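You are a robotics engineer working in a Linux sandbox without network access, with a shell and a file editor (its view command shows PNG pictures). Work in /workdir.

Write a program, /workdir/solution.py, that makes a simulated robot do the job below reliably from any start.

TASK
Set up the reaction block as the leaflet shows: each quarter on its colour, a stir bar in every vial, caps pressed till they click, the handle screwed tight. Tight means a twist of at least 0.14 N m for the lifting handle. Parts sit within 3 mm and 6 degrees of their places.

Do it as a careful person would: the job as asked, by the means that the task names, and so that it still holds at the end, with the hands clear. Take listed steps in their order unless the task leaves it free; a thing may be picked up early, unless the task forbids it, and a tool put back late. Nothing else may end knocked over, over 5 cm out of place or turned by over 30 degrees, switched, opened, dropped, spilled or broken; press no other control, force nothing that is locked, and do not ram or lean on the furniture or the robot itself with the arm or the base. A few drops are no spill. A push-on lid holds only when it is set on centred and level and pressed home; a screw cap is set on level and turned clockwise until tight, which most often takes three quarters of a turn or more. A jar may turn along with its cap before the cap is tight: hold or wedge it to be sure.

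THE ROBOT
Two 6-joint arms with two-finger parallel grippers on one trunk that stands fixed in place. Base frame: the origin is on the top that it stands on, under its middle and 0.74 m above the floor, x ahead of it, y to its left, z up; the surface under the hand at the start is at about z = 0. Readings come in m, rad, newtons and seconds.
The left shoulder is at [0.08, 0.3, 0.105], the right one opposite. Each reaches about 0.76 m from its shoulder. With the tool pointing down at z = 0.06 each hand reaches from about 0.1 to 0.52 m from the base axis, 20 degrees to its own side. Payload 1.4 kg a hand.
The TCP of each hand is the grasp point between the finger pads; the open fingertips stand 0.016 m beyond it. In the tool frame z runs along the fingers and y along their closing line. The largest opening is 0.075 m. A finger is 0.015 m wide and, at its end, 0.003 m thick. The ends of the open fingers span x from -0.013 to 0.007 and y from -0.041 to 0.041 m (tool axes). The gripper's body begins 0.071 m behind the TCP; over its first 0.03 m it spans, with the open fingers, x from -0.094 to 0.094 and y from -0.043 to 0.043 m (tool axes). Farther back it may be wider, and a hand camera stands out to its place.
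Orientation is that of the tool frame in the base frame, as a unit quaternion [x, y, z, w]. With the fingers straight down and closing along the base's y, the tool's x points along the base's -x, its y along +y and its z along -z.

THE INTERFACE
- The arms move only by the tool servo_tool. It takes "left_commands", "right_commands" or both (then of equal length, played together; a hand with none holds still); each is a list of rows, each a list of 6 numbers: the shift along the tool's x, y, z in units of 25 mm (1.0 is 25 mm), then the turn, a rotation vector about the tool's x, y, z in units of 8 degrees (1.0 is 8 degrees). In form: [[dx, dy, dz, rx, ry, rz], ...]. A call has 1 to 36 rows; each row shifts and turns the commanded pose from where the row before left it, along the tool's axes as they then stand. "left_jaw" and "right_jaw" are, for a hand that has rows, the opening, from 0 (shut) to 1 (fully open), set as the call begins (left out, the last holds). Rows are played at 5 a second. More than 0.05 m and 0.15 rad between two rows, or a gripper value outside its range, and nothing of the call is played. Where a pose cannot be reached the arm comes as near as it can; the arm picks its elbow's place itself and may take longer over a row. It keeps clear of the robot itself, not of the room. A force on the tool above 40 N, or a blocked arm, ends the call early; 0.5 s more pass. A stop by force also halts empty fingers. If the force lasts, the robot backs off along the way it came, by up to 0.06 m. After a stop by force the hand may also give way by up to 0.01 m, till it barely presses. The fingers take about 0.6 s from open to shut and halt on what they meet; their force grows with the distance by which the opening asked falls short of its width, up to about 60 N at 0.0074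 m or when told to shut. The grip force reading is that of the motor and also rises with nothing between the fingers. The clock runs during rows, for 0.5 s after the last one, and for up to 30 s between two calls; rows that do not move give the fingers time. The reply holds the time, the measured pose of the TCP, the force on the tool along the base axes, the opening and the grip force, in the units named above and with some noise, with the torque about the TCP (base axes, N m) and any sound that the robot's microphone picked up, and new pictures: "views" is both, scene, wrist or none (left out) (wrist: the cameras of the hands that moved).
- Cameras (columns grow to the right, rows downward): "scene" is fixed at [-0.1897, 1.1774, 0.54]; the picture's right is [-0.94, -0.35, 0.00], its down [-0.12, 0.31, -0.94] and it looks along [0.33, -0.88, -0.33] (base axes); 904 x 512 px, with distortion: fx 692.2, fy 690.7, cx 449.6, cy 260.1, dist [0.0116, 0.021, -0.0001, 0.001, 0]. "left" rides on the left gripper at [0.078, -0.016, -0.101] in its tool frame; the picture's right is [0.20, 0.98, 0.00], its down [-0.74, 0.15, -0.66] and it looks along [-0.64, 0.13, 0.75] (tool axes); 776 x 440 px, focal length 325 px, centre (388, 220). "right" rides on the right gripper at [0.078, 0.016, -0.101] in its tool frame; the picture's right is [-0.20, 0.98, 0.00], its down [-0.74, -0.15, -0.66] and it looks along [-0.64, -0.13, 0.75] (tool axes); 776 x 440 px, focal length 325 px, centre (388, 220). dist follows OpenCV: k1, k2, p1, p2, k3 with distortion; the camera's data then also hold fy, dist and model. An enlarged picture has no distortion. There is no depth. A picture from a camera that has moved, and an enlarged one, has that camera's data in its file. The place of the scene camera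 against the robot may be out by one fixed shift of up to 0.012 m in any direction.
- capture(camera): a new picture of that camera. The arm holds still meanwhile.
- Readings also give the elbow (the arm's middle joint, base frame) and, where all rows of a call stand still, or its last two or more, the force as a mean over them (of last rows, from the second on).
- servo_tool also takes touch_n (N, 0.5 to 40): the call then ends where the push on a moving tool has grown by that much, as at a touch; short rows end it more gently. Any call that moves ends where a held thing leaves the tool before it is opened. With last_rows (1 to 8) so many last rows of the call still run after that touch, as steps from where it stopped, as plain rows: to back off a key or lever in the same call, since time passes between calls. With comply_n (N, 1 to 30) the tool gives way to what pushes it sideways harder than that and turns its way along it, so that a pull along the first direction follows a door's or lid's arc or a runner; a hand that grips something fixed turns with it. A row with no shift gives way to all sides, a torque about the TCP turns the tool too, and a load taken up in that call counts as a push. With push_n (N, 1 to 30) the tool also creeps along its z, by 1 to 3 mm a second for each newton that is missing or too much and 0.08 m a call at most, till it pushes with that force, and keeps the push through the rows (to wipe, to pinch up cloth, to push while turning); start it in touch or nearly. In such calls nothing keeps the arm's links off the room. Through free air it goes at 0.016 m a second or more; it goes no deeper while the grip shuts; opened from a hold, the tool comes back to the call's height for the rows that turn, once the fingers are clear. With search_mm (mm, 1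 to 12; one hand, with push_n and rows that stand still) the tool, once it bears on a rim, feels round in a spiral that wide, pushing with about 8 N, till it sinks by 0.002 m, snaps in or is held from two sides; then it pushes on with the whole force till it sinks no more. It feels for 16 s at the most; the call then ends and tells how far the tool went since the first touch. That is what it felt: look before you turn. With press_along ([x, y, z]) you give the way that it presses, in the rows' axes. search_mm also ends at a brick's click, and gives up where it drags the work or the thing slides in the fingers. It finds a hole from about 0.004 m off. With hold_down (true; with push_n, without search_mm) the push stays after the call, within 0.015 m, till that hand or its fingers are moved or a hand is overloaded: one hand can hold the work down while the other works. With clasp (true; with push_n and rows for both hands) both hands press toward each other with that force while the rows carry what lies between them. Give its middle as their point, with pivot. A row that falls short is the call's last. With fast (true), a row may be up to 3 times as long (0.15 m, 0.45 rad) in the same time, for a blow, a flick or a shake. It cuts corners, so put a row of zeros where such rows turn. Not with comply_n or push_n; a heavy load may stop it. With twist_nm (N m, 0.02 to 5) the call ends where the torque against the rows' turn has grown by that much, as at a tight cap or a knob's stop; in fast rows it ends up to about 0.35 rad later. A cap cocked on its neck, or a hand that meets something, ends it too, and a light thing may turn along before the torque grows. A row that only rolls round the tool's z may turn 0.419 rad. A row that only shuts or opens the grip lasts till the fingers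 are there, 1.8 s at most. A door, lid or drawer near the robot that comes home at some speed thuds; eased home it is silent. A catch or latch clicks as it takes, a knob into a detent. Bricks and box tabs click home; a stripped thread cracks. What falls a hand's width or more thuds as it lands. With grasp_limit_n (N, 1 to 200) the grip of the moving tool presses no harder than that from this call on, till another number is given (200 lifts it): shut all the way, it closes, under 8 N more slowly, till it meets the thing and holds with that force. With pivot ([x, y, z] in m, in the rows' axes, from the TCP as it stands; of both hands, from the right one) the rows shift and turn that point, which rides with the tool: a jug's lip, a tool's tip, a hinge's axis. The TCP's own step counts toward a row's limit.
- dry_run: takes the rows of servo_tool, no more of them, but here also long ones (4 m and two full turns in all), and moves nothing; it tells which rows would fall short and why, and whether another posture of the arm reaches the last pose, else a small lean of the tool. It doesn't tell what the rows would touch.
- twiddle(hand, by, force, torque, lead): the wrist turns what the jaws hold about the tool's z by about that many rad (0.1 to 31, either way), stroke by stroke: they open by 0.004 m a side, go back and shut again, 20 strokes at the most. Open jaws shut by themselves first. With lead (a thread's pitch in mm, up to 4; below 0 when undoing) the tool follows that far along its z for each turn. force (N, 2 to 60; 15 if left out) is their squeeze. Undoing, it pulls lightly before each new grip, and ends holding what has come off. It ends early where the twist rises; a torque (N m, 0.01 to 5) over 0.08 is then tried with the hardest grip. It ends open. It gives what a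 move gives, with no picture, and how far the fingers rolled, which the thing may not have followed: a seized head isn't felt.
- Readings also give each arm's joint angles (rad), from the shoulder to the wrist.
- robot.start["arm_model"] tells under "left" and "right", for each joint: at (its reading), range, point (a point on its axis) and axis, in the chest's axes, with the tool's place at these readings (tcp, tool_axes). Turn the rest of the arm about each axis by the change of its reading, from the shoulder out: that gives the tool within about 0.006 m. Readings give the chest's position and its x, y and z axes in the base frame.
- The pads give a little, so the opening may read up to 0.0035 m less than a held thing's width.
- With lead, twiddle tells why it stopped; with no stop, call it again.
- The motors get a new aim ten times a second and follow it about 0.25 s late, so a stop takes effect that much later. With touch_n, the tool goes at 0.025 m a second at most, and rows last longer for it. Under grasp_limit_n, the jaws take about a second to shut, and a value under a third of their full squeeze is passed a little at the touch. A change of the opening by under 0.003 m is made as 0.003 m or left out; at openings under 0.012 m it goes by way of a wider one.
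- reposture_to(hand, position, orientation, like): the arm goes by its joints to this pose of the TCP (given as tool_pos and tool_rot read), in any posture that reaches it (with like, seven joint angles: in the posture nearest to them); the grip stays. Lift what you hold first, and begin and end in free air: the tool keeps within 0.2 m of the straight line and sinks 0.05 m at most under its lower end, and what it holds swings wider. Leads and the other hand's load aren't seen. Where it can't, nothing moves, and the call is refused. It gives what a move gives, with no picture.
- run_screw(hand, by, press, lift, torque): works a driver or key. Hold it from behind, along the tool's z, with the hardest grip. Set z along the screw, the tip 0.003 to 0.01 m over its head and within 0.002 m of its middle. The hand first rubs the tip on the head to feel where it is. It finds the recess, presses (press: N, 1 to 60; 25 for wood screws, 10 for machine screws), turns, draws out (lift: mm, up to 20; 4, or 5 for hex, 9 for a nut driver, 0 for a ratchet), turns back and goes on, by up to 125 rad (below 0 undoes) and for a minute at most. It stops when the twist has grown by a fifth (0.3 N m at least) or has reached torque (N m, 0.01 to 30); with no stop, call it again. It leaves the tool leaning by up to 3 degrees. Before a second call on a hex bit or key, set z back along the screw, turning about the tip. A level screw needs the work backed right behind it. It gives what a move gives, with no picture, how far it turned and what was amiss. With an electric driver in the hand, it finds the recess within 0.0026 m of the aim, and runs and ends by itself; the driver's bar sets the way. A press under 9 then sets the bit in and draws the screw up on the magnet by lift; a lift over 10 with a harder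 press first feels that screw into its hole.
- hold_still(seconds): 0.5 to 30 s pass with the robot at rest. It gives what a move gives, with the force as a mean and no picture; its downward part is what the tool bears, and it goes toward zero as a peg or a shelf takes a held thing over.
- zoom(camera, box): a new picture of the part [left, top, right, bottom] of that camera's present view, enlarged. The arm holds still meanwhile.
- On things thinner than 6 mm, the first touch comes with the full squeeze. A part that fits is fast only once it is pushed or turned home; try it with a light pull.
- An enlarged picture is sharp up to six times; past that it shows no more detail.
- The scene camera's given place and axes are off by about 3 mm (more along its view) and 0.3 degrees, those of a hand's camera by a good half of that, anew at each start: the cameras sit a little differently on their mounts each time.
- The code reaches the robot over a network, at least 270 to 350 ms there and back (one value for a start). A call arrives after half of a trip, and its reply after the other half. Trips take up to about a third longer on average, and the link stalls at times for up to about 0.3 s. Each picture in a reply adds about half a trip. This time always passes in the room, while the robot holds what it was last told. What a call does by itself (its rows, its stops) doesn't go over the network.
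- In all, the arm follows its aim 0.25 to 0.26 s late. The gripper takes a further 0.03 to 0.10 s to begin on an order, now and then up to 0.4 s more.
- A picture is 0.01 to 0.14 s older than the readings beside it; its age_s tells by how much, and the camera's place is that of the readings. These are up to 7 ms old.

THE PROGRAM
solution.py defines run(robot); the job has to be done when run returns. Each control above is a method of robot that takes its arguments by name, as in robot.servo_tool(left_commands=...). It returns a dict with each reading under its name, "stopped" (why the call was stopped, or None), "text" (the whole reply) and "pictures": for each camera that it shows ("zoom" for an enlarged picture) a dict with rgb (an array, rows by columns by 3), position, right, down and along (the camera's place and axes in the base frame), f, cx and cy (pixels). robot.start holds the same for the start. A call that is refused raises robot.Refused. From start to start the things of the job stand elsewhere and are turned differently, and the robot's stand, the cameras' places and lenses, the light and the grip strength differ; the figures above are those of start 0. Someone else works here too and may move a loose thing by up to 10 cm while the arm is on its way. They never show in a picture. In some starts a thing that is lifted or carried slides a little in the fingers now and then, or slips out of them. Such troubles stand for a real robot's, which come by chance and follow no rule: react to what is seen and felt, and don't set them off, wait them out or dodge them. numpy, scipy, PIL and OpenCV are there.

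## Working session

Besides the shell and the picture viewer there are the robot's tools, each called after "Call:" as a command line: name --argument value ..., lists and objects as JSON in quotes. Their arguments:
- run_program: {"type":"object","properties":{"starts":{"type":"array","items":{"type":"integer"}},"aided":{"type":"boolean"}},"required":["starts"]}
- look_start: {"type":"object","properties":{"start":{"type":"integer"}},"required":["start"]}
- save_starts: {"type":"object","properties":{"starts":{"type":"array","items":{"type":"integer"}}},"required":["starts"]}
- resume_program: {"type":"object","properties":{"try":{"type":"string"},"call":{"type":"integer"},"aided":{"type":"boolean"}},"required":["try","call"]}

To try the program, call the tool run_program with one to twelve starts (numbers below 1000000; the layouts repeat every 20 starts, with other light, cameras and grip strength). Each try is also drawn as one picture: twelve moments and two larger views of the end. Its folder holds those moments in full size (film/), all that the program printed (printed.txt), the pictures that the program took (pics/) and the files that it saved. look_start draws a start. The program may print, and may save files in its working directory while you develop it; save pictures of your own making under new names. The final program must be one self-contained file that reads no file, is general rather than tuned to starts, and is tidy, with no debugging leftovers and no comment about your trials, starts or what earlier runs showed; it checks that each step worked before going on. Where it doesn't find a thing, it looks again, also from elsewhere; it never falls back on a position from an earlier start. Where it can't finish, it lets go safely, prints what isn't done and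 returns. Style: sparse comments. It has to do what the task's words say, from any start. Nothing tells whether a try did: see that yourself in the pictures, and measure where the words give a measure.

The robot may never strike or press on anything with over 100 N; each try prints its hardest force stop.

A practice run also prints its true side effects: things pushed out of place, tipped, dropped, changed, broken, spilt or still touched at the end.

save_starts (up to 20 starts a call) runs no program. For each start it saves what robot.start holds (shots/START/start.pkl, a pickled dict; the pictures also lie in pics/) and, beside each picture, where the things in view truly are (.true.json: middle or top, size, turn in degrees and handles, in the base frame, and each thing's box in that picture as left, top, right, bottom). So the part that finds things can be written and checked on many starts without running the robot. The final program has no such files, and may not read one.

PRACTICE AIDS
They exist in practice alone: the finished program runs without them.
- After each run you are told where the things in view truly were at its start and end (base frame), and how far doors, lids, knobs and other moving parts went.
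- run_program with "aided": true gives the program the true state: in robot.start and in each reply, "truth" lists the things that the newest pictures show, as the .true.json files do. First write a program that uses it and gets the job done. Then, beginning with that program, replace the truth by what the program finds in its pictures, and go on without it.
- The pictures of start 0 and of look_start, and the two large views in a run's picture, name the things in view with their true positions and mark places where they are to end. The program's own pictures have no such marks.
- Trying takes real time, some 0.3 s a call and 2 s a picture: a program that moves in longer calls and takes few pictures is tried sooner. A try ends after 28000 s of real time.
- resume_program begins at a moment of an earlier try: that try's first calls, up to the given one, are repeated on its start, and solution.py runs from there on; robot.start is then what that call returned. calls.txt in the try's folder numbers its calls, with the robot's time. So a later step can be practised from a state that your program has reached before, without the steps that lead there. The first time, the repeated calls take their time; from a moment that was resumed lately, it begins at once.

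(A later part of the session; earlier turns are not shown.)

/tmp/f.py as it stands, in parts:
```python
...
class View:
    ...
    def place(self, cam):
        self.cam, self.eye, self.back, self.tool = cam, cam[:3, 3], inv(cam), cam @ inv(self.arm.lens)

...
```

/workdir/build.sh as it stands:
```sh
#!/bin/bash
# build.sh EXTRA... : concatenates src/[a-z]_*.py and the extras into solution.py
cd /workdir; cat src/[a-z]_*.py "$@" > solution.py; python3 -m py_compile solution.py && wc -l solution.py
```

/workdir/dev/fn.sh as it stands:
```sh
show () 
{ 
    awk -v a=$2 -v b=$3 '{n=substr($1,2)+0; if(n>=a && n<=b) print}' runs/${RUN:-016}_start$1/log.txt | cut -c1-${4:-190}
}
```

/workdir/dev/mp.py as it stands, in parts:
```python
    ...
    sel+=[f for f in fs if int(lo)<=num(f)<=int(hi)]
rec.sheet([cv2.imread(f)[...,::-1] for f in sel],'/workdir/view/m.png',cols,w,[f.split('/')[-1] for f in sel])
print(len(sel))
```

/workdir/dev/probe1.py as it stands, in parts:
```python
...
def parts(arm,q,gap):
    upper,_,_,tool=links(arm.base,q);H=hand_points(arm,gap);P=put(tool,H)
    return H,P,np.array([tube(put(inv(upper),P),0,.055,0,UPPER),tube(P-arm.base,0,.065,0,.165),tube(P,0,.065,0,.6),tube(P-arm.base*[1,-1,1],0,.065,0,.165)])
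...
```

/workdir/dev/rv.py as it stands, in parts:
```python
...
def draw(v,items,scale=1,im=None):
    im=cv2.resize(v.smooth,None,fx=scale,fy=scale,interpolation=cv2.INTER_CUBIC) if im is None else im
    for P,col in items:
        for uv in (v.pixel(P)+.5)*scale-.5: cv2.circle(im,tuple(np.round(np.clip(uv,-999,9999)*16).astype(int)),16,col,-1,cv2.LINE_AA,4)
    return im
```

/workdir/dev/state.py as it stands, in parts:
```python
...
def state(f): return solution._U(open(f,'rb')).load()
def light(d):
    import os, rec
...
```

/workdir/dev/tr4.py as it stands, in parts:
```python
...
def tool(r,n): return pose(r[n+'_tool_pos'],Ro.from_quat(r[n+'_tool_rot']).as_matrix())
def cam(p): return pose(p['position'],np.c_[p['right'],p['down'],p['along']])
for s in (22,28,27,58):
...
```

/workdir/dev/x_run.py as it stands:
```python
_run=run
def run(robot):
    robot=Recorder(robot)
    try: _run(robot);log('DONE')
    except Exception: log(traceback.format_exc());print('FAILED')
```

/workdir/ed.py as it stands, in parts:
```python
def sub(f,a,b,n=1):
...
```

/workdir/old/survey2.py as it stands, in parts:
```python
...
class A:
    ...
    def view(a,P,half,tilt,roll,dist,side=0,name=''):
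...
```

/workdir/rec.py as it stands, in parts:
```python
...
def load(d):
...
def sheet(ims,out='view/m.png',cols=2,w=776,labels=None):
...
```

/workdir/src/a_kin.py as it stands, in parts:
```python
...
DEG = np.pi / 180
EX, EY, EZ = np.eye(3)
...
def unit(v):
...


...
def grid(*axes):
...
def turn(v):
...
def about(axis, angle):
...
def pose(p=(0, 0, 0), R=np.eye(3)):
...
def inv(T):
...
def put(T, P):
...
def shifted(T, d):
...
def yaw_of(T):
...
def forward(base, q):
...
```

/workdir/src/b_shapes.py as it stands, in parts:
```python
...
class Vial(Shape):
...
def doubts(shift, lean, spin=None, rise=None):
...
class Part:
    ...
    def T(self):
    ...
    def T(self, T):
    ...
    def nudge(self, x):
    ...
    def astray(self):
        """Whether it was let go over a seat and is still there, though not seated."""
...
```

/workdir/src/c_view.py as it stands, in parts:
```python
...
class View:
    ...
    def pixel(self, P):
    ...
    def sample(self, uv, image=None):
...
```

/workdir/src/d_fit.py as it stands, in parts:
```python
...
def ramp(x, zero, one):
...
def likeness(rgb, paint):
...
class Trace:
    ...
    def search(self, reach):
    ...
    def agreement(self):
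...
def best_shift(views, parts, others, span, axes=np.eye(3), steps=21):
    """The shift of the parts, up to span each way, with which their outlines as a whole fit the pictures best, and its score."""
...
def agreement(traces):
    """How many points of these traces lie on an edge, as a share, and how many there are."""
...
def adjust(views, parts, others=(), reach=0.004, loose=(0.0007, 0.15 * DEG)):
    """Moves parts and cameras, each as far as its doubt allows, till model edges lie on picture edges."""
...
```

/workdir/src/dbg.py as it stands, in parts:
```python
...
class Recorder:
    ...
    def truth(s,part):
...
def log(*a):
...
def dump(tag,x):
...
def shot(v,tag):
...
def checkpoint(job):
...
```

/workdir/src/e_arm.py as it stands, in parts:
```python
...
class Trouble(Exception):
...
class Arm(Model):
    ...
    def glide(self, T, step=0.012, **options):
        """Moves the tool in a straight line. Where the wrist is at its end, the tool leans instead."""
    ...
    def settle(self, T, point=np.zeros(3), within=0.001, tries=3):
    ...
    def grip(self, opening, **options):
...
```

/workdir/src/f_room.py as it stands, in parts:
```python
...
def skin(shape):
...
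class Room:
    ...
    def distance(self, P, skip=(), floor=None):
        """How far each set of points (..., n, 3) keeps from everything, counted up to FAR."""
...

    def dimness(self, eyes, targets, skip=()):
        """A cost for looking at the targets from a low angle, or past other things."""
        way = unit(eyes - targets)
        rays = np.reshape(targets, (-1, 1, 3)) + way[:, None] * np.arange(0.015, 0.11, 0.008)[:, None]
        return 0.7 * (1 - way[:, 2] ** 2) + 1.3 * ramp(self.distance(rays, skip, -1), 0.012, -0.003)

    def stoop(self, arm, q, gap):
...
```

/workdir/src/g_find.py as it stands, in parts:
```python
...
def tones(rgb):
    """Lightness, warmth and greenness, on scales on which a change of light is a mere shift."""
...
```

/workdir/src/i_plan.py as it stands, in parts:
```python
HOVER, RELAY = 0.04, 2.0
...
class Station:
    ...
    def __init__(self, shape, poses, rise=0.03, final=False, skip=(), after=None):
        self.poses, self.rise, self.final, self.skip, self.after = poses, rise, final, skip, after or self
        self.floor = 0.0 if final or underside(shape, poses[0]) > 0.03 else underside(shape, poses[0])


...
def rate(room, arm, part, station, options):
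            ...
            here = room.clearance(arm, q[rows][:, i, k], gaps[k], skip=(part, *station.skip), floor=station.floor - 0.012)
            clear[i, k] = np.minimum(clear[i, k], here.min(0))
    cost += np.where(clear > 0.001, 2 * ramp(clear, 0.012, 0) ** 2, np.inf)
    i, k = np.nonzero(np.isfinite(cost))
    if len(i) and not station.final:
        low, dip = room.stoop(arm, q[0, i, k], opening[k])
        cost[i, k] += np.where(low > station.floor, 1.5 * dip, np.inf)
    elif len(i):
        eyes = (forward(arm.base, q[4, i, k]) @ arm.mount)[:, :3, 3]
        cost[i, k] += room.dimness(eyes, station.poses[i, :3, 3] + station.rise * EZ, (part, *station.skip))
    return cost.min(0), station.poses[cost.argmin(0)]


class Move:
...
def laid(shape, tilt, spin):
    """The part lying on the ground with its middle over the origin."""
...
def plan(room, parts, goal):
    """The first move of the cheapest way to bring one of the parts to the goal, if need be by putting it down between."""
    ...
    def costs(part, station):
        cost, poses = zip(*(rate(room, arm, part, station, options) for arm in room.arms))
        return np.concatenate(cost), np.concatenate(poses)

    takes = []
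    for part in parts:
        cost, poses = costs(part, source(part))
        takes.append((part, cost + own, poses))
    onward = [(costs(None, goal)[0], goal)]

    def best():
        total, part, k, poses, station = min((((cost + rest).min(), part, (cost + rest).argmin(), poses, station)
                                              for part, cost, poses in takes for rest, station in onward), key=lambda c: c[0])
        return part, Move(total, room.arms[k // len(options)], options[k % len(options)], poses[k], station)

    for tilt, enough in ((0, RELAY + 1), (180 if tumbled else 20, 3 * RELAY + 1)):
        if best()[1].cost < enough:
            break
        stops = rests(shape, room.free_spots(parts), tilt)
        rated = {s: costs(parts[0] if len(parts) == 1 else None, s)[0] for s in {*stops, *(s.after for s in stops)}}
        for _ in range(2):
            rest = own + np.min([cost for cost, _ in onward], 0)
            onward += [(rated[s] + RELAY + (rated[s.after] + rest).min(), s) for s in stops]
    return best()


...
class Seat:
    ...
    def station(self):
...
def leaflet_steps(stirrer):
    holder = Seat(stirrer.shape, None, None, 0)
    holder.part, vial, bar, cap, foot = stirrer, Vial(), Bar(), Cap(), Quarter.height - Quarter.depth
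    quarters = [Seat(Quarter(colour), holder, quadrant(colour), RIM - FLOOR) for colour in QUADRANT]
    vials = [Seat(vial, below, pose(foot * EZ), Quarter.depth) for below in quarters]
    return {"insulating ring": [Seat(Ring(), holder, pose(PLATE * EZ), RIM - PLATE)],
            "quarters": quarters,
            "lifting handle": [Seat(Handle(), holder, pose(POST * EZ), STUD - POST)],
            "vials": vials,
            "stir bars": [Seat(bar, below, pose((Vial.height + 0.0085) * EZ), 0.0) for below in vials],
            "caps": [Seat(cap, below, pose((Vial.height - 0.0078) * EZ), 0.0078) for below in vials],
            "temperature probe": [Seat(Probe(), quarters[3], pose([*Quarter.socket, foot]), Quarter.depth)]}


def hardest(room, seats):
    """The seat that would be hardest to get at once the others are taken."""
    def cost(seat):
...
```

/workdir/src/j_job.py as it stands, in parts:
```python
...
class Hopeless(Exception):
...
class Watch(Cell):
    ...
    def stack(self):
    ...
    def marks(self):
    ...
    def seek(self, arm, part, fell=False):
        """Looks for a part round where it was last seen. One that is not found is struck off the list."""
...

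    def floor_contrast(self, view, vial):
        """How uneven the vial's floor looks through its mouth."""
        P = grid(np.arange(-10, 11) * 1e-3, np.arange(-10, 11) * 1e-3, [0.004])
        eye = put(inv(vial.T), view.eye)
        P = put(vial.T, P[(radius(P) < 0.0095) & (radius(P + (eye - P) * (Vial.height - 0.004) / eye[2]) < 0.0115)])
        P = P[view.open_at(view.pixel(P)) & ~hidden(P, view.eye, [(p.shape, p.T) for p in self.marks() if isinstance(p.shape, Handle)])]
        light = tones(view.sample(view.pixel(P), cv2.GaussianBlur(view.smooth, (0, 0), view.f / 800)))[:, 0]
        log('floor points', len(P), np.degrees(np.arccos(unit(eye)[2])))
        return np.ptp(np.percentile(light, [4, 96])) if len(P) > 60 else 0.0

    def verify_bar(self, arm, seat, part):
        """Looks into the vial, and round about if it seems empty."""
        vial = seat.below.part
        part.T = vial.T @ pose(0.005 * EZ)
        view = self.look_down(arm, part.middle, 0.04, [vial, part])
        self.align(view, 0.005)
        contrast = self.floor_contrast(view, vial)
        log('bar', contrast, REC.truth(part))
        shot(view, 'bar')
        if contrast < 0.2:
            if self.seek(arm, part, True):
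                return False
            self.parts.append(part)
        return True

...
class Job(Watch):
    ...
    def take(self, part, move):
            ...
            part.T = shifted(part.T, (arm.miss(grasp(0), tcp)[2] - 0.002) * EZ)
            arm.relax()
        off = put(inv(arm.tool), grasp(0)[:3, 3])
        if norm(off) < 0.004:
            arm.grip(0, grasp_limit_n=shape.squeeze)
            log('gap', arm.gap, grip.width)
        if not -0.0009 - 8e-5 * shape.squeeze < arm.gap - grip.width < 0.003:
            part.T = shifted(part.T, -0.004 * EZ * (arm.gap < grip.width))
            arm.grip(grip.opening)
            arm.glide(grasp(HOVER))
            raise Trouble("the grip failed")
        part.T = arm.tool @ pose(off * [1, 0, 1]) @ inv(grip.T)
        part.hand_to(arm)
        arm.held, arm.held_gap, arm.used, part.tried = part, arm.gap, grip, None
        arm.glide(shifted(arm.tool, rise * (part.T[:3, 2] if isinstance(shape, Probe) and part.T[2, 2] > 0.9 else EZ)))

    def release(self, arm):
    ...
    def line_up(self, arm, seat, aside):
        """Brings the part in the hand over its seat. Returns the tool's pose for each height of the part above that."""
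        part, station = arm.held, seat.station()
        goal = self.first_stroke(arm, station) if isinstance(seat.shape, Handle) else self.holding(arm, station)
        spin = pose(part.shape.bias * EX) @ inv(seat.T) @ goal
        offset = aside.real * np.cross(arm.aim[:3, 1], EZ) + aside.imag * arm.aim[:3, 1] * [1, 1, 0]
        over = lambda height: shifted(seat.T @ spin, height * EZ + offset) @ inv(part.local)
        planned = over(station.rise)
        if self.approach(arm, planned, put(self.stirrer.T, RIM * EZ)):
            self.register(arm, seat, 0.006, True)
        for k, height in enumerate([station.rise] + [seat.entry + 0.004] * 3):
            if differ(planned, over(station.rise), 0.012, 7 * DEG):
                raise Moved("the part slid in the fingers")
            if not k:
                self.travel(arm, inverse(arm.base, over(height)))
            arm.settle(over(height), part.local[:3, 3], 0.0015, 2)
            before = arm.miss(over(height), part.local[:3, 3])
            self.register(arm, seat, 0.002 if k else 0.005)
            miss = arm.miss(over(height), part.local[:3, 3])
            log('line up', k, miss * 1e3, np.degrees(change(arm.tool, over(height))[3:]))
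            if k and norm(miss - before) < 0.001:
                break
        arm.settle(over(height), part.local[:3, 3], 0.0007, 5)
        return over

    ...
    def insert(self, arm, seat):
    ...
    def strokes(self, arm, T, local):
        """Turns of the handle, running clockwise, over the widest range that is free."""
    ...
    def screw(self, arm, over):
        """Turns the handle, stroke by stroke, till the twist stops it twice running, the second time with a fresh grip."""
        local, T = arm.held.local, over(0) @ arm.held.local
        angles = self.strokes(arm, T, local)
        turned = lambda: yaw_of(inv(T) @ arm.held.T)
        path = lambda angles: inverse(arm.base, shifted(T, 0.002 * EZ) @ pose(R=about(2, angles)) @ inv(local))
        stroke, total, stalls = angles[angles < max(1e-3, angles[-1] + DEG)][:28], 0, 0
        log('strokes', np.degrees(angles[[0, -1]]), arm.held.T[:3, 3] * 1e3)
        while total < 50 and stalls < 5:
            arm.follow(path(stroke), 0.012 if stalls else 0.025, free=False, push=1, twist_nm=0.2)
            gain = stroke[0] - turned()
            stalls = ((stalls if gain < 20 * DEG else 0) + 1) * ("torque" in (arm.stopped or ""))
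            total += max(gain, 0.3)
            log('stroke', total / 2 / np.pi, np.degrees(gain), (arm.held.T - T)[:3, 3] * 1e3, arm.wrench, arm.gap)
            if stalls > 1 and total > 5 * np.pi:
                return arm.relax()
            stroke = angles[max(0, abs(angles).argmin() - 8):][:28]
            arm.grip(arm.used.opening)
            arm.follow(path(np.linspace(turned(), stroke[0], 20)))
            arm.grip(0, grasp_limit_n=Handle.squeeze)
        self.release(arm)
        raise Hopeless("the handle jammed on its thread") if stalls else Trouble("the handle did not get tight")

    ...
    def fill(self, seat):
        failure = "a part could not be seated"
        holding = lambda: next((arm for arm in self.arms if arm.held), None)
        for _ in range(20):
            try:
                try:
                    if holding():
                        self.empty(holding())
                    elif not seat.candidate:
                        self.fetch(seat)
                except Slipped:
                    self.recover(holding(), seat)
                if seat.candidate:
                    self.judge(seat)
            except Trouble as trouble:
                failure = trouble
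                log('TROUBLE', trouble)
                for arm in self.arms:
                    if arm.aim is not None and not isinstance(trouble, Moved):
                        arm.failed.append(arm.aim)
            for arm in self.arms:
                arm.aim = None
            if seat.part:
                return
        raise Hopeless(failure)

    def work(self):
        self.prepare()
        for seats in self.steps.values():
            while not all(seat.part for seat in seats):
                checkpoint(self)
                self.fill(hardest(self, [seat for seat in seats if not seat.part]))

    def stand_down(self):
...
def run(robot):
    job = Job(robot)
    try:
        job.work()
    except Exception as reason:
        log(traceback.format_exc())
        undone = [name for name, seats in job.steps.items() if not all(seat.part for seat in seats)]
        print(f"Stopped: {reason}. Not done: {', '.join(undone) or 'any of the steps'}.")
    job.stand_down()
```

```bash
cd /workdir && cat > dev/heldstat.py <<'E'
import re,glob,sys,collections,numpy as np
rows=collections.defaultdict(list)
for f in sorted(sum((glob.glob('/workdir/runs/%s_*/log.txt'%r) for r in sys.argv[1:]),[])):
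    kind=None;last=None
    for l in open(f):
        m=re.search(r'PLAN (\w+)',l)
        if m: kind=m.group(1)
        m=re.match(r'\[(\d+) .*?\] held ([\d.]+) (\d+)',l)
        if m: last=(float(m.group(2)),int(m.group(3)),f.split('/')[-2],int(m.group(1)))
        m=re.search(r'line up (\d)',l)
        if m and int(m.group(1))>0: rows[kind].append(last)
for k,v in rows.items():
    a=np.array([x[:2] for x in v]);print(k,len(v),'match',np.percentile(a[:,0],[0,1,5,50]).round(2),'points',np.percentile(a[:,1],[0,1,5,50]), 'm*p',np.percentile(a.prod(1),[0,1,5,50]).round())
    if k!='Bar': print('   ',[(x[2][:3]+x[2][9:],x[3],round(x[0],2),x[1]) for x in sorted(v,key=lambda x:x[0]*x[1])[:9]])
E
python3 dev/heldstat.py 017 018 020 021; cat src/d_fit.py | sed -n 95,191p
```

```text
Ring 53 match [0.75 0.79 0.85 0.92] points [78.   78.52 80.2  99.  ] m*p [70. 72. 74. 90.]
    [('021118', 68, 0.9, 78), ('01758', 70, 0.92, 79), ('021113', 70, 0.93, 79), ('02070', 69, 0.75, 100), ('01853', 70, 0.93, 81), ('021103', 80, 0.83, 100), ('02054', 70, 0.84, 101), ('01740', 75, 0.86, 99), ('01759', 73, 0.87, 98)]
Quarter 304 match [0.22 0.45 0.49 0.75] points [22.  24.  36.3 56. ] m*p [ 8. 11. 17. 44.]
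    [('021104', 163, 0.22, 38), ('01845', 119, 0.45, 23), ('02065', 122, 0.43, 24), ('01758', 123, 0.47, 23), ('021103', 143, 0.46, 24), ('02065', 124, 0.5, 24), ('02065', 125, 0.5, 24), ('02057', 113, 0.56, 22), ('01848', 134, 0.53, 25)]
Handle 65 match [0.79 0.8  0.81 0.86] points [60. 60. 67. 69.] m*p [50. 52. 55. 60.]
    [('021106', 272, 0.83, 60), ('021106', 271, 0.88, 60), ('01842', 185, 0.81, 68), ('01743', 193, 0.81, 68), ('01727', 194, 0.84, 67), ('021107', 230, 0.79, 71), ('01850', 209, 0.83, 68), ('021104', 267, 0.83, 68), ('01724', 219, 0.85, 66)]
Vial 258 match [0.48 0.51 0.57 0.74] points [32. 41. 57. 68.] m*p [20. 23. 34. 53.]
    [('02064', 273, 0.49, 42), ('02064', 295, 0.69, 32), ('02064', 274, 0.54, 41), ('01724', 294, 0.52, 45), ('01724', 293, 0.53, 48), ('02064', 276, 0.62, 41), ('01844', 272, 0.7, 37), ('01731', 396, 0.51, 60), ('01731', 394, 0.55, 58)]
Bar 211 match [0. 0. 0. 0.] points [0. 0. 0. 0.] m*p [0. 0. 0. 0.]
Cap 211 match [0.   0.36 0.52 0.77] points [ 0.   4.4 14.  54. ] m*p [ 0.  1.  7. 42.]
    [('01727', 483, 0.0, 0), ('021107', 513, 0.0, 4), ('021118', 678, 0.4, 2), ('02056', 511, 0.36, 11), ('021113', 643, 0.62, 8), ('01726', 549, 0.44, 12), ('021113', 657, 0.6, 10), ('01850', 615, 0.48, 13), ('02065', 555, 0.52, 13)]
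Probe 67 match [0.69 0.7  0.71 0.79] points [42.  42.  42.3 44. ] m*p [31. 31. 32. 35.]
    [('02072', 604, 0.7, 44), ('01853', 562, 0.7, 44), ('02057', 634, 0.69, 45), ('02072', 601, 0.72, 44), ('02065', 635, 0.74, 43), ('01759', 583, 0.74, 43), ('01726', 651, 0.74, 43), ('01724', 630, 0.7, 46), ('01724', 629, 0.75, 43)]

    def search(self, reach):
        self.orient()
        view, width = self.view, np.maximum(reach * self.scale, 1.5)
        k = np.arange(-10, 11)
        step = np.maximum(width / 5, 0.7)
        spots = self.uv[:, None] + self.normal[:, None] * (step[:, None] * k)[..., None]
        colours = sum(view.sample(spots + self.tangent[:, None] * t) for t in (-2, 0, 2)) / 3
        strength = self.border(colours[:, 2:], colours[:, :-2]) * view.open_at(spots[:, 2:]) * view.open_at(spots[:, :-2])
        slope = norm(colours[:, 2:] - colours[:, :-2]) + 1e-3
        peak = (slope[:, 1:-1] >= slope[:, 2:]) & (slope[:, 1:-1] >= slope[:, :-2])
        strength = strength[:, 1:-1] * peak
        best = (strength * np.exp(-0.5 * (step[:, None] * k[2:-2] / width[:, None]) ** 2)).argmax(1)
        rows = np.arange(len(best))
        a, b, c = (slope[rows, best + j] for j in range(3))
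        offset = step * (k[2:-2][best] + np.clip((a - c) / np.minimum(2 * (a + c - 2 * b), -1e-6), -0.5, 0.5))
        self.found, self.strength = self.uv + self.normal * offset[:, None], strength[rows, best]

    def misfit(self):
        """Distances (m) from the edges found, and the directions in which they were measured."""
        self.project()
        view = self.view
        lean = -((self.uv - view.centre) * self.normal).sum(1) / view.f
        return ((self.found - self.uv) * self.normal).sum(1) / self.scale, np.c_[self.normal, lean] @ view.cam[:3, :3].T

    def agreement(self):
        error = self.misfit()[0]
        return ramp(self.strength, 0.08, 0.3) * (abs(error) < 0.0004 + 0.7 / self.scale)


def best_shift(views, parts, others, span, axes=np.eye(3), steps=21):
    """The shift of the parts, up to span each way, with which their outlines as a whole fit the pictures best, and its score."""
    shifts, score = grid(*[np.linspace(-span, span, steps)] * len(axes)) @ axes, 0
    for view in views:
        traces = [t for t in (Trace(view, part, [*parts, *others]) for part in parts) if len(t.P)]
        for t in traces:
            t.orient()
            middle, step = t.world.mean(0), span / (0.6 * steps) * t.scale.mean()
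            moves = np.round((view.pixel(middle + shifts) - view.pixel(middle)) / step) @ [1, 1j]
            cells, index = np.unique(moves, return_inverse=True)
            score = score + t.votes(np.c_[cells.real, cells.imag] * step)[index] / (sum(len(t.P) for t in traces) + 5)
    score = score - 0.06 * (norm(shifts) / span) ** 2
    return shifts[score.argmax()], score.max()


def agreement(traces):
    """How many points of these traces lie on an edge, as a share, and how many there are."""
    votes = np.concatenate([t.agreement() for t in traces] + [[]])
    return votes.sum() / (len(votes) + 3), len(votes)


def closeness(views):
    """A finer measure than agreement, for choosing between fits that both agree."""
    votes = np.concatenate([t.strength * np.exp(-0.5 * (t.misfit()[0] / (0.0001 + 0.5 / t.scale)) ** 2)
                            for v in views for t in v.traces] + [[]])
    return votes.sum() / (len(votes) + 30)


def lever(direction, P, origin):
    return np.c_[direction, np.cross(P - origin, direction)]


def adjust(views, parts, others=(), reach=0.004, loose=(0.0007, 0.15 * DEG)):
    """Moves parts and cameras, each as far as its doubt allows, till model edges lie on picture edges."""
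    things = [*parts, *views]
    slot = {t: slice(6 * k, 6 * k + 6) for k, t in enumerate(things)}
    prior = np.zeros((6 * len(things),) * 2)
    for t in things:
        prior[slot[t], slot[t]] = np.linalg.inv(t.doubt) if t in parts else np.diag(np.repeat(loose, 3) ** -2.0)
    x = np.concatenate([t.strayed() for t in things])
    traces = []
    for k, width in enumerate(np.geomspace(reach, 0.0003, 7)):
        if k in (0, 2, 4):
            traces = [t for t in (Trace(v, p, [*parts, *others]) for v in views for p in parts) if len(t.P)]
        for t in traces:
            t.search(width)
        for shrink in (1.0, 0.6, 0.4):
            H, g = prior.copy(), -prior @ x
            for t in traces:
                error, direction = t.misfit()
                noise = np.hypot(0.0002, 0.6 / t.scale)
                weight = t.strength / (noise ** 2 + (width / 4) ** 2) / (1 + (error / (shrink * width + noise)) ** 2) ** 2
                J = np.zeros((len(error), len(x)))
                J[:, slot[t.part]] = lever(direction, t.world, t.part.pose_in(t.view)[:3, 3])
                if t.part.holder is not t.view.arm:
                    J[:, slot[t.view]] = -lever(direction, t.world, t.view.eye)
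                H += J.T @ (J * weight[:, None])
                g += J.T @ (weight * error)
            d = np.linalg.solve(H, g)
            x += d
            for t in things:
                t.nudge(d[slot[t]])
    spread = np.linalg.inv(H)
    for p in parts:
        p.match, p.points = agreement(t for t in traces if t.part is p)
    for v in views:
        v.spread, v.traces = spread[slot[v], slot[v]], [t for t in traces if t.view is v]
```

```bash
cd /workdir && cat dev/state.py dev/why.py; cat plan1.py 2>/dev/null || cat dev/plan1.py; sed -n 1,81p src/c_view.py | grep -n "def \|class "; sed -n 1,95p src/d_fit.py
```

```text
import sys; sys.path.insert(0,'/workdir'); sys.path.insert(0,'/workdir/dev')
import pickle, solution
from solution import *
def state(f): return solution._U(open(f,'rb')).load()
def light(d):
    import os, rec
    f=d+'/light.pkl'
    if not os.path.exists(f): pickle.dump([r[:4] for r in rec.load(d)],open(f,'wb'))
    return pickle.load(open(f,'rb'))
from plan1 import *
np.set_printoptions(precision=2,suppress=True,linewidth=220)
def why(c,arm,p,st,G):
    for g in G:
        for T in st.poses:
            tool=T@g.T;back=T[:3,:3]@g.back
            q=np.array([inverse(arm.base,shifted(tool,d)) for d in (0,back*HOVER,EZ*st.rise)])
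            if arm.leeway(q).min()<-.5: continue
            up,fore,wr,tl=links(arm.base,q-arm.params[:6]);some=put(tl,hand_points(arm,g.opening))
            own=np.min([tube(put(inv(up),some),0,.055,0,UPPER),tube(some-arm.base,0,.065,0,.165),tube(some,0,.065,0,.6)],(0,-1))
            H=put(forward(arm.base,q),hand_points(arm,g.opening))
            near=min((o.shape.distance(put(inv(o.T),H.reshape(-1,3))).min(),type(o.shape).__name__) for o in c.obstacles([p]))
            print('tilt %.0f'%np.degrees(np.arctan2(-g.T[0,2],-g.T[2,2])*-1),'lee',arm.leeway(q),q[0],'own',own*1e3,'near %.1f %s'%(near[0]*1e3,near[1]),'low %.1f'%(H[0,:,2].min()*1e3),'floor %.1f'%(st.floor*1e3))
if __name__=='__main__':
    c,P=world(0)
    p=min(P,key=lambda p:norm(p.middle-[.193,-.345,.017]))
    why(c,c.arms[1],p,source(p),grips(p.shape))
from data import *
import time
def world(s):
    c,truth,G=data(s);lf,keep=pickle.load(open(rundir(s)+'/found.pkl','rb'));c.parts.append(Part(Leaflet(),lf));c.ground=.012;c.steps=S=leaflet_steps(c.stirrer);L=list(S.values())
    KINDS=dict([('ring',L[0][0].shape),*[(x.shape.paint+' q',x.shape) for x in L[1]],('handle',L[2][0].shape),('cap',L[5][0].shape),('probe',L[6][0].shape),('glass',L[3][0].shape),('bar',L[4][0].shape)])
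    P=[Part(KINDS[n],T) for n,T in keep];c.parts+=P;c.level=level_map(c.views,[c.stirrer]+[p for p in P if p.shape.paint!="label"]);return c,P
if __name__=='__main__':
  for s in map(int,sys.argv[1:]):
    c,P=world(s);out='%2d'%s;t0=time.time()
    for nm,seats in list(c.steps.items())[:int(os.environ.get("N",9))]:
        seats=list(seats);out+=' |'+nm.split()[-1][:2]
        while seats:
            seat=hardest(c,seats);seats.remove(seat);goal=seat.station();cand=[p for p in P if p.shape is seat.shape and not p.seat];out+=' '
            for k in range(6):
                p,m=plan(c,cand,goal);cand=[p]
                if not np.isfinite(m.cost): out+='INF';break
                arm=m.arm;out+=arm.name[0]+('%.1f'%m.cost if k==0 else '')
                park=stance(arm,*PARK);g=m.grip;T=m.source@g.T
                if c.route(arm,inverse(arm.base,shifted(T,m.source[:3,:3]@g.back*HOVER)),g.opening,park) is None: out+='!a'
                D=rate(c,arm,p,m.station,[g])[1][0];c.parts.remove(p);arm.held=p;p.local=inv(g.T)
                if c.route(arm,inverse(arm.base,shifted(D@g.T,m.station.rise*EZ)),g.width,inverse(arm.base,shifted(T,.036*EZ))) is None: out+='!b'
                arm.held=None;c.parts.append(p);p.T=D if m.station.final else m.station.after.poses[0]
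                if m.station is goal: break
            p.T=goal.poses[0] if nm!='stir bars' else shifted(goal.poses[0],-.063*EZ);p.seat=seat;seat.part=p
    print(out,'t%.0f'%(time.time()-t0),flush=True)
6:def finger_slices(gap):
12:class View:
13:    def __init__(self, picture, arm):
22:    def update(self):
26:    def strayed(self):
29:    def place(self, cam):
32:    def nudge(self, x):
35:    def pixel(self, P):
39:    def ray(self, uv):
43:    def at_height(self, uv, z):
47:    def inside(self, uv, border=2):
50:    def cover(self, bodies):
60:    def unmasked(self):
65:    def pick(self, image, uv):
69:    def open_at(self, uv):
72:    def sample(self, uv, image=None):


HUES = {"red": 0, "orange": 24, "yellow": 46, "green": 134, "blue": 222, "teal": 165}


def hsv(rgb):
    flat = np.asarray(rgb, np.float32).reshape(-1, 1, 3) / 255
    return cv2.cvtColor(flat, cv2.COLOR_RGB2HSV).reshape(np.shape(rgb))


def ramp(x, zero, one):
    return np.clip((x - zero) / (one - zero), 0, 1)


def likeness(rgb, paint):
    h, s, v = np.moveaxis(hsv(rgb), -1, 0)
    if paint in HUES:
        wide = 2.0 if paint in ("green", "blue") else 1.0
        return ramp(abs((h - HUES[paint] + 180) % 360 - 180), 16 * wide, 8 * wide) * ramp(s, 0.3, 0.45) * ramp(v, 0.03, 0.08)
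    if paint == "white":
        return ramp(s, 0.3, 0.18) * ramp(v, 0.2, 0.35)
    if paint == "black":
        return ramp(v, 0.4, 0.25)
    return ramp(s, 0.5, 0.3)


def contrast(inner, outer, paint):
    """How much the step between two colours looks like the border of a face with that paint."""
    step = (inner - outer) / (40 + (inner + outer).mean(-1, keepdims=True) / 2)
    lighter = step.mean(-1)
    size = abs(lighter) + 1.5 * norm(step - lighter[..., None])
    if paint == "label":
        return np.maximum(lighter, 0) / (abs(lighter) + 0.08) * likeness(inner, "white")
    if paint == "band":
        return size / (size + 0.12) * likeness(inner, "white") * (0.6 + 0.4 * (lighter > 0))
    if paint in ("rim", "fold", "fine"):
        beyond = likeness(outer, "orange")
        return size / (size + 0.15) * likeness(inner, "orange") * (1 - 0.7 * beyond if paint == "rim" else beyond)
    return size / (size + 0.15) * (0.7 if paint == "shiny" else likeness(inner, paint))


def hidden(P, eye, blockers):
    way = unit(eye - P)
    out = np.zeros(len(P), bool)
    steps = np.r_[np.arange(0.0015, 0.07, 0.002), np.arange(0.07, 0.16, 0.004)]
    for shape, T in blockers:
        middle = put(T, shape.middle) - P
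        near = np.flatnonzero(~out & (norm(np.cross(middle, way)) < shape.bound))
        if len(near):
            Q = put(inv(T), (P[near, None] + way[near, None] * steps[:, None]).reshape(-1, 3))
            out[near] = shape.hides(Q).reshape(len(near), -1).any(1)
    return out


class Trace:
    """The edges of one part that one view can show."""

    def __init__(self, view, part, others=()):
        self.view, self.part = view, part
        T = part.pose_in(view)
        edges = part.shape.edges(put(inv(T), view.eye))
        P, along, inward = (np.concatenate([e[k] for e in edges]) for k in range(3))
        paint = np.concatenate([[e[3]] * len(e[0]) for e in edges])
        keep = view.open_at(view.pixel(put(T, P))) & ((paint != "fine") | (view.f > 2500 * norm(view.eye - T[:3, 3])))
        keep[keep] = ~hidden(put(T, P[keep]), view.eye, [(p.shape, p.pose_in(view)) for p in {part, *others}])
        self.P, self.along, self.inward, self.paint = P[keep], along[keep], inward[keep], paint[keep]

    def project(self):
        view, T = self.view, self.part.pose_in(self.view)
        self.world = put(T, self.P)
        self.uv = view.pixel(self.world)
        self.scale = view.f / np.maximum(put(view.back, self.world)[:, 2], 0.02)

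    def orient(self):
        self.project()
        view, T = self.view, self.part.pose_in(self.view)
        self.tangent = unit(view.pixel(put(T, self.P + 1e-4 * self.along)) - self.uv)
        normal = self.tangent[:, ::-1] * [1, -1]
        side = ((view.pixel(put(T, self.P + 1e-4 * self.inward)) - self.uv) * normal).sum(1)
        self.normal = normal * np.where(side < 0, -1, 1)[:, None]

    def border(self, inner, outer):
        """How much each pair of colours looks like the two sides of its edge."""
        strength = np.zeros(inner.shape[:-1])
        for paint in set(self.paint):
            i = self.paint == paint
            strength[i] = contrast(inner[i], outer[i], paint)
        return strength

    def votes(self, shifts):
        """How much of the outline fits after each of these shifts in the picture."""
        sides = [self.uv[:, None] + shifts + (self.normal * self.scale[:, None] * d)[:, None] for d in (0.001, -0.001)]
        strength = self.border(*(np.float32(self.view.pick(self.view.smooth, uv)) for uv in sides))
        return (strength * self.view.open_at(sides[0]) * self.view.open_at(sides[1])).sum(0)
```

```bash
cd /workdir && grep -h strokes runs/0{17,18,20,21}_*/log.txt | sed 's/.*strokes //' | awk -F'[][]' '{split($2,a," "); print a[1]-a[2]}' | sort -n | head -12 | tr '\n' ' '; echo; source dev/fn.sh; RUN=021 show 106 255 290 150 | tail -16; cat > dev/gapstat.py <<'E'
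from state import *
import glob
out=[]
for d in sorted(glob.glob('/workdir/runs/020_*'))[:6]:
    L=light(d)
    for (n,name,k,r),prev in zip(L[1:],L):
        for s in ('left','right'):
            if s+'_jaw' in k and len(k[s+'_commands'])==1 and k[s+'_jaw']>0 and s+'_finger_gap' in r: out.append((k[s+'_jaw']*75,r[s+'_finger_gap']*1e3-k[s+'_jaw']*75))
a=np.array(out)
for v in np.unique(a[:,0].round()):
    e=a[a[:,0].round()==v,1];print(v,len(e),np.percentile(e,[0,5,50,100]).round(2))
E
./build.sh src/dbg.py dev/x_run.py; cd dev && python3 gapstat.py
```

```text
0 115 120 120 120 120 120 120 120 120 125 125 
[269 555 cpu63] align 0.7856 cam [0.69  0.762 0.565 3.101 0.051 4.743]
[269 555 cpu63] held 0.8248 60 [ 1.013 -0.162 -0.934  1.986  0.88   3.477] TR [nan nan nan] tilt -1/1
[269 555 cpu63] line up 0 [-0.544  1.474  0.216] [-0.327 -0.407 -0.501]
[271 557 cpu63] align 0.7971 cam [-0.121  0.666 -0.253  4.185  1.755  1.474]
[271 557 cpu64] held 0.884 60 [-1.413  0.184  1.367 -2.092 -3.983 -3.564] TR [nan nan nan] tilt -1/1
[271 557 cpu64] line up 1 [0.397 0.665 0.487] [ 0.11  -0.168 -0.415]
[272 557 cpu64] align 0.7719 cam [ 0.031 -0.129 -0.053  1.377  0.576  0.516]
[272 557 cpu64] held 0.8253 60 [ 0.138 -0.077 -0.062  1.305  2.814  2.223] TR [nan nan nan] tilt -1/1
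[272 557 cpu64] line up 2 [0.373 0.711 0.585] [-0.164 -0.102 -0.446]
[276 564 cpu64] sink 0.004 [0.488 0.348 9.315] [ 0.5  -0.5   2.2   0.03  0.12  0.01]
[278 567 cpu64] sink 0.004 [0.818 0.677 3.208] [ 1.9  -5.    1.2  -0.04  0.18  0.01]
[278 567 cpu64] lowered 0.0032
[278 567 cpu64] strokes [0. 0.] [341.949  72.943 106.258]
[279 568 cpu64] stroke 0.0477 -0.1724 [0.278 0.657 2.734] [ 1.1   1.4   2.9  -0.05  0.3  -0.06] 0.027
[283 574 cpu64] stroke 0.0955 -0.0984 [0.583 0.81  1.968] [ 0.6   4.9   0.6   0.01 -0.14 -0.03] 0.027
[287 579 cpu64] stroke 0.1432 -0.3235 [0.512 2.011 1.949] [-1.3  -5.7   1.5   0.03  0.04  0.05] 0.027
2525 solution.py
23.0 14 [-0.42 -0.3   0.07  0.48]
24.0 4 [0.18 0.19 0.33 0.58]
25.0 17 [-0.44 -0.43  0.16  0.56]
28.0 25 [-0.5  -0.38  0.3   0.5 ]
29.0 6 [-0.3  -0.28 -0.2   0.  ]
41.0 27 [-0.6  -0.57 -0.2   0.4 ]
43.0 79 [-0.4 -0.3 -0.2  0. ]
46.0 30 [-0.5  -0.4   0.25  0.6 ]
```

```bash
cd /workdir && cat > dev/lying.py <<'E'
from state import *
import glob,time
np.set_printoptions(precision=3,suppress=True)
for s in (111,113,100):
  for f in [sorted(glob.glob('/workdir/runs/021_start%d/state/*.pkl'%s))[-1]]:
    c=state(f);seat=next(x for v in c.steps.values() for x in v if not x.part)
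    p=next(p for p in c.parts if p.shape is seat.shape and not p.seat)
    print(s,type(p.shape).__name__,'stirrer',c.stirrer.T[:3,3],'part',p.middle)
    t,sp=p.shape.lies[0]
    for xy in ((0.33,0.30),(0.25,0.38),(0.42,0.33)):
        out=''
        for yaw in range(0,360,60):
            p.T=pose([*xy,0.006],about(2,yaw*DEG))@laid(p.shape,t,sp)
            t0=time.time();_,m=plan(c,[p],seat.station())
            out+=' %s%.1f%s/%.0f'%(m.arm.name[0],m.cost,'' if m.station.final else 'R',np.degrees(np.arccos(-m.grip.T[2,2])))
        print('  ',xy,out,'t%.0f'%(time.time()-t0),flush=True)
E
./build.sh src/dbg.py dev/x_run.py; cd dev && timeout 500 python3 lying.py
```

```text
2525 solution.py
111 Probe stirrer [ 0.34   0.063 -0.001] part [0.36  0.202 0.056]
   (0.33, 0.3)  l2.5/75 l2.4/75 l2.3/60 l2.1/60 l2.6/75 l2.6/75 t1
   (0.25, 0.38)  l2.4/75 l2.4/75 l2.4/60 l5.5R/90 l2.3/60 l2.4/60 t1
   (0.42, 0.33)  l5.7R/90 l3.1/75 l2.3/60 l2.1/60 l2.3/60 l2.7/75 t1
113 Probe stirrer [ 0.333  0.119 -0.002] part [0.382 0.258 0.052]
   (0.33, 0.3)  l2.6/75 l2.5/75 l2.2/60 l2.5/60 l5.4/75 l5.9R/105 t1
   (0.25, 0.38)  l2.3/75 l2.3/75 l2.4/60 l5.0/75 l2.1/60 l2.4/75 t1
   (0.42, 0.33)  l5.5R/90 l3.3/75 l2.4/60 l2.3/60 l4.3/75 l2.7/75 t1
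100 Handle stirrer [ 0.253  0.023 -0.001] part [0.278 0.23  0.038]
   (0.33, 0.3)  l2.1/75 l2.1/75 l1.9/60 l1.7/60 l2.3/75 l2.1/75 t1
   (0.25, 0.38)  l2.0/75 l2.0/75 l2.0/60 l3.3/75 l1.8/60 l2.1/75 t1
   (0.42, 0.33)  l5.4R/105 l2.1/75 l1.9/45 l1.6/45 l1.9/45 l5.5R/90 t6
```

```bash
cd /workdir && cp -r src old/src_022 && cat > /tmp/e1.py <<'E'
import sys; sys.path.insert(0,'/workdir')
from ed import *
sub('src/f_room.py','''    def dimness(self, eyes, targets, skip=()):
        """A cost for looking at the targets from a low angle, or past other things."""
        way = unit(eyes - targets)
        rays = np.reshape(targets, (-1, 1, 3)) + way[:, None] * np.arange(0.015, 0.11, 0.008)[:, None]
        return 0.7 * (1 - way[:, 2] ** 2) + 1.3 * ramp(self.distance(rays, skip, -1), 0.012, -0.003)
''','''    def shade(self, eyes, targets, skip=()):
        """How nearly other things hide the targets, from 0 to 1."""
        rays = np.reshape(targets, (-1, 1, 3)) + unit(eyes - targets)[:, None] * np.arange(0.015, 0.11, 0.008)[:, None]
        return ramp(self.distance(rays, skip, -1), 0.012, -0.003)

    def dimness(self, eyes, targets, skip=()):
        """A cost for looking at the targets from a low angle, or past other things."""
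        return 0.7 * (1 - unit(eyes - targets)[:, 2] ** 2) + 1.3 * self.shade(eyes, targets, skip)
''')
sub('src/i_plan.py','''        self.poses, self.rise, self.final, self.skip, self.after = poses, rise, final, skip, after or self
''','''        self.shape, self.poses, self.rise, self.final, self.skip, self.after = shape, poses, rise, final, skip, after or self
''')
sub('src/i_plan.py','''        eyes = (forward(arm.base, q[4, i, k]) @ arm.mount)[:, :3, 3]
        cost[i, k] += room.dimness(eyes, station.poses[i, :3, 3] + station.rise * EZ, (part, *station.skip))
''','''        eyes, feet = (forward(arm.base, q[4, i, k]) @ arm.mount)[:, :3, 3], station.poses[i, :3, 3] + station.rise * EZ
        cost[i, k] += room.dimness(eyes, feet, (part, *station.skip))
        if isinstance(station.shape, Vial):
            cost[i, k] += 4 * room.shade(eyes, feet + Vial.label[0] * EZ, [part]) ** 2
''')
sub('src/i_plan.py','''    onward = [(costs(None, goal)[0], goal)]
''','''    sole = parts[0] if len(parts) == 1 else None
    onward = [(costs(sole, goal)[0], goal)]
''')
sub('src/i_plan.py','costs(parts[0] if len(parts) == 1 else None, s)[0]','costs(sole, s)[0]')
sub('src/i_plan.py','Vial.height + 0.0085','Vial.height + 0.0115')
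sub('src/j_job.py','''        arm.grip(grip.opening)
        arm.glide(shifted(arm.tool, back * HOVER))
''','''        arm.grip(grip.opening)
        if isinstance(part.shape, Bar) and part.astray() and arm.gap < grip.opening - 0.0015:
            # The fingertips are spread in the vial's mouth and would lift it.
            log('TROUBLE fingers in the mouth')
            arm.grip(0.013)
        arm.glide(shifted(arm.tool, back * HOVER))
''')
sub('src/j_job.py','''        arm.settle(over(height), part.local[:3, 3], 0.0007, 5)
''','''        if isinstance(part.shape, Vial) and (part.points < 30 or part.match < 0.42):
            raise Trouble("the vial in the hand is hard to see")
        arm.settle(over(height), part.local[:3, 3], 0.0007, 5)
''')
sub('src/j_job.py','''    def floor_contrast(self, view, vial):
        """How uneven the vial's floor looks through its mouth."""
''','''    def floor_colours(self, view, vial):
        """The vial's floor as it is seen through its mouth."""
''')
sub('src/j_job.py','''        light = tones(view.sample(view.pixel(P), cv2.GaussianBlur(view.smooth, (0, 0), view.f / 800)))[:, 0]
        log('floor points', len(P), np.degrees(np.arccos(unit(eye)[2])))
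        return np.ptp(np.percentile(light, [4, 96])) if len(P) > 60 else 0.0
''','''        log('floor points', len(P), np.degrees(np.arccos(unit(eye)[2])))
        return view.sample(view.pixel(P), cv2.GaussianBlur(view.smooth, (0, 0), view.f / 800))
''')
sub('src/j_job.py','''        contrast = self.floor_contrast(view, vial)
        log('bar', contrast, REC.truth(part))
        shot(view, 'bar')
        if contrast < 0.2:
''','''        colours = self.floor_colours(view, vial)
        log('bar', len(colours) and (np.ptp(np.percentile(tones(colours)[:, 0], [4, 96])), likeness(colours, seat.below.below.shape.paint).mean()), REC.truth(part))
        shot(view, 'bar')
        if len(colours) > 60 and likeness(colours, seat.below.below.shape.paint).mean() > 0.7:
            seat.below.part = vial.seat = vial.tried = None
            self.seek(arm, vial, True)
            raise Trouble("a vial had left its hole")
        if len(colours) <= 60 or np.ptp(np.percentile(tones(colours)[:, 0], [4, 96])) < 0.2:
''')
sub('src/j_job.py','''        angles = self.strokes(arm, T, local)
        turned =''','''        angles = self.strokes(arm, T, local)
        if np.ptp(angles) < 60 * DEG:
            self.release(arm)
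            raise Trouble("the handle cannot be turned with this grip")
        turned =''')
sub('src/j_job.py','''            if seat.part:
                return
        raise Hopeless(failure)
''','''            if seat.part or not seat.below.part:
                return
        raise Hopeless(failure)

    def undone(self):
        return {name: empty for name, seats in self.steps.items() if (empty := [seat for seat in seats if not seat.part])}
''')
sub('src/j_job.py','''        for seats in self.steps.values():
            while not all(seat.part for seat in seats):
                checkpoint(self)
                self.fill(hardest(self, [seat for seat in seats if not seat.part]))
''','''        for _ in range(30):
            if not self.undone():
                return
            checkpoint(self)
            self.fill(hardest(self, next(iter(self.undone().values()))))
        raise Hopeless("parts kept leaving their seats")
''')
sub('src/j_job.py','''        undone = [name for name, seats in job.steps.items() if not all(seat.part for seat in seats)]
        print(f"Stopped: {reason}. Not done: {', '.join(undone) or 'any of the steps'}.")
''','''        print(f"Stopped: {reason}. Not done: {', '.join(job.undone()) or 'any of the steps'}.")
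''')
E
python3 /tmp/e1.py && ./build.sh src/dbg.py dev/x_run.py && sed -n 12,81p src/c_view.py && cat dev/x_chaos.py && cat dev/rv.py
```

```text
2547 solution.py
class View:
    def __init__(self, picture, arm):
        self.arm, self.joints, self.gap = arm, arm.joints(), arm.gap
        self.f, self.centre = picture["f"], np.array([picture["cx"], picture["cy"]]) - 0.5
        self.size = np.array(picture["rgb"].shape[1::-1])
        balanced = picture["rgb"][..., :3].astype(np.float32) * arm.balance
        self.smooth = np.clip(cv2.GaussianBlur(balanced, (0, 0), 0.7) + 0.5, 0, 255).astype(np.uint8)
        self.update()
        self.free = self.unmasked()

    def update(self):
        self.expected = self.arm.true_pose(self.joints) @ self.arm.lens
        self.place(self.expected)

    def strayed(self):
        return change(self.expected, self.cam)

    def place(self, cam):
        self.cam, self.eye, self.back, self.tool = cam, cam[:3, 3], inv(cam), cam @ inv(self.arm.lens)

    def nudge(self, x):
        self.place(nudged(self.cam, x))

    def pixel(self, P):
        Q = put(self.back, P)
        return self.centre + self.f * Q[..., :2] / np.maximum(Q[..., 2:], 0.005)

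    def ray(self, uv):
        d = (np.asarray(uv, float) - self.centre) / self.f
        return unit(np.concatenate([d, np.ones(d.shape[:-1] + (1,))], -1) @ self.cam[:3, :3].T)

    def at_height(self, uv, z):
        d = self.ray(uv)
        return self.eye + d * (z - self.eye[2]) / np.minimum(d[..., 2:], -0.02)

    def inside(self, uv, border=2):
        return ((uv > border) & (uv < self.size - 1 - border)).all(-1)

    def cover(self, bodies):
        """The pixels that these convex bodies take up."""
        mask = np.zeros(self.smooth.shape[:2], np.uint8)
        for P in bodies:
            P = P[put(self.back, P)[:, 2] > 0.005]
            if len(P):
                cv2.fillConvexPoly(mask, cv2.convexHull(np.round(np.clip(self.pixel(P), -9000, 9000)).astype(np.int32)), 1)
        k = 2 * int(self.f * 0.006) + 1
        return cv2.dilate(mask, np.ones((k, k), np.uint8)) > 0

    def unmasked(self):
        body = grid((-0.09, 0.009), (-0.045, 0.045), (-0.07, -0.088))
        fingers = [f[k:k + 2].reshape(-1, 3) for f in finger_slices(self.gap) for k in range(len(f) - 1)]
        return ~self.cover(put(self.tool, P) for P in fingers + [body])

    def pick(self, image, uv):
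        i = np.clip(uv + 0.5, 0, self.size - 1).astype(int)
        return image[i[..., 1], i[..., 0]]

    def open_at(self, uv):
        return self.inside(uv) & self.pick(self.free, uv)

    def sample(self, uv, image=None):
        image = self.smooth if image is None else image
        flat = np.clip(uv.reshape(-1, 2), 0, self.size - 1.001)
        i = flat.astype(int)
        a, b = (flat - i).T.reshape((2, -1) + (1,) * (image.ndim - 2))
        x, y = i.T
        out = (image[y, x] * (1 - a) + image[y, x + 1] * a) * (1 - b) + (image[y + 1, x] * (1 - a) + image[y + 1, x + 1] * a) * b
        return out.reshape(uv.shape[:-1] + image.shape[2:])


_run=run
RNG=np.random.default_rng()
_move=Cell.move
def _chaos(self,arm,path,jaw=None):
    part=arm.held
    if part and not getattr(part,'rolled',False):
        part.rolled=True
        if RNG.random()<CHANCE.get(type(part.shape).__name__,.15):
            tools=forward(arm.base,path);run_=np.r_[0,np.cumsum(norm(np.diff(tools[:,:3,3],axis=0)))]
            far=RNG.uniform(0,.1) if RNG.random()<.8 else RNG.uniform(0,run_[-1])
            arm.follow(path[:max(2,np.searchsorted(run_,far))])
            log('CHAOS',type(part.shape).__name__,part.middle*1e3)
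            arm.held=None;arm.grip(arm.used.opening);arm.held=part;arm.grip(0)
            log('CHAOS still held')
    _move(self,arm,path,jaw)
Cell.move=_chaos
CHANCE={'Ring':.25,'Handle':.4,'Probe':.5,'Quarter':.15,'Vial':.15,'Cap':.17,'Bar':.15}
def run(robot):
    robot=Recorder(robot)
    try: _run(robot);log('DONE')
    except Exception: log(traceback.format_exc());print('FAILED')
from state import *
import rec,glob,functools
solution.log=solution.shot=solution.dump=lambda *a:None
@functools.lru_cache(3)
def R(d): return rec.load(d)
def at(d,n,later=False):
    """job state from the checkpoint before (or after) call n, with the view of call n"""
    fs=sorted(glob.glob(d+'/state/*.pkl'));ks=[int(f[-8:-4]) for f in fs]
    k=min(k for k in ks if k>=n) if later else max(k for k in ks if k<n)
    c=state(fs[ks.index(k)])
    for r in R(d)[max(0,n-25):n+1]:
        if 'left_tool_pos' in r[3]:
            for a in c.arms: a.read(r[3])
    r=R(d)[n];arm=c.arms[r[2]['camera']=='right'];p=dict(next(iter(r[4].values())));p['rgb']=rec.rgb(p)
    return c,arm,View(p,arm),r[3].get('truth')
def draw(v,items,scale=1,im=None):
    im=cv2.resize(v.smooth,None,fx=scale,fy=scale,interpolation=cv2.INTER_CUBIC) if im is None else im
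    for P,col in items:
        for uv in (v.pixel(P)+.5)*scale-.5: cv2.circle(im,tuple(np.round(np.clip(uv,-999,9999)*16).astype(int)),16,col,-1,cv2.LINE_AA,4)
    return im
```

```bash
cd /workdir && cat > dev/onblock.py <<'E'
from rv import *
import json
def load84(ns):
    d='/workdir/runs/020_start64';c=None
    for f in sorted(glob.glob(d+'/state/*.pkl')):
        c=state(f)
        if c.steps['lifting handle'][0].part: break
    old=c.stirrer.T;new=pose([.3515,.02,0.],about(2,0.))
    print(old[:3,3],np.degrees(yaw_of(old)))
    for p in c.stack(): p.T=new@inv(old)@p.T
    views=[]
    for n,side in ns:
        f=glob.glob('/workdir/runs/022_start84/pics/%03d_*.png'%n)[0];j=json.load(open(f[:-4]+'.json'));j['rgb']=cv2.imread(f)[...,::-1]
        arm=c.arms[side];arm.gap=.0412;arm.balance=np.ones(3,np.float32)
        v=View(j,arm);R=np.c_[j['right'],j['down'],j['along']];u,_,w=np.linalg.svd(R);cam=pose(j['position'],u@w)
        best=(0,None);marks=c.marks()
        for rot in grid([-.05,0,.05],[-.05,0,.05],[0]):
            v.place(cam@pose(R=turn(rot)));v.expected=v.cam;keep={p:p.local for p in marks}
            v.nudge(np.r_[-best_shift([v],marks,(),.012,v.cam[:3,:2].T)[0],0,0,0])
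            for p in marks: p.doubt=doubts(1e-6,1e-6);p.expected=None
            for r in (.004,.002): adjust([v],marks,(),r,(.01,4*DEG))
            best=max(best,(agreement(v.traces)[0],v.cam),key=lambda b:b[0])
        v.place(best[1]);v.expected=v.cam;print(n,round(best[0],2));views.append(v)
    return c,views
if __name__=='__main__':
    c,views=load84([(379,1),(380,1),(383,1),(385,1),(387,1),(415,0),(483,0)])
    pickle.dump([v.cam for v in views],open('/tmp/cams84.pkl','wb'))
    ims=[draw(v,[(put(p.T,skin(p.shape)),(255,0,255)) for p in c.marks()[1:]]) for v in views]
    rec.sheet(ims,'/workdir/view/m.png',3,620)
E
cd dev && timeout 550 python3 onblock.py
```

```text
[ 0.34914831  0.02363949 -0.00055881] 0.9489333902975641
379 0.67
380 0.71
383 0.71
385 0.75
387 0.77
415 0.65
483 0.67
```

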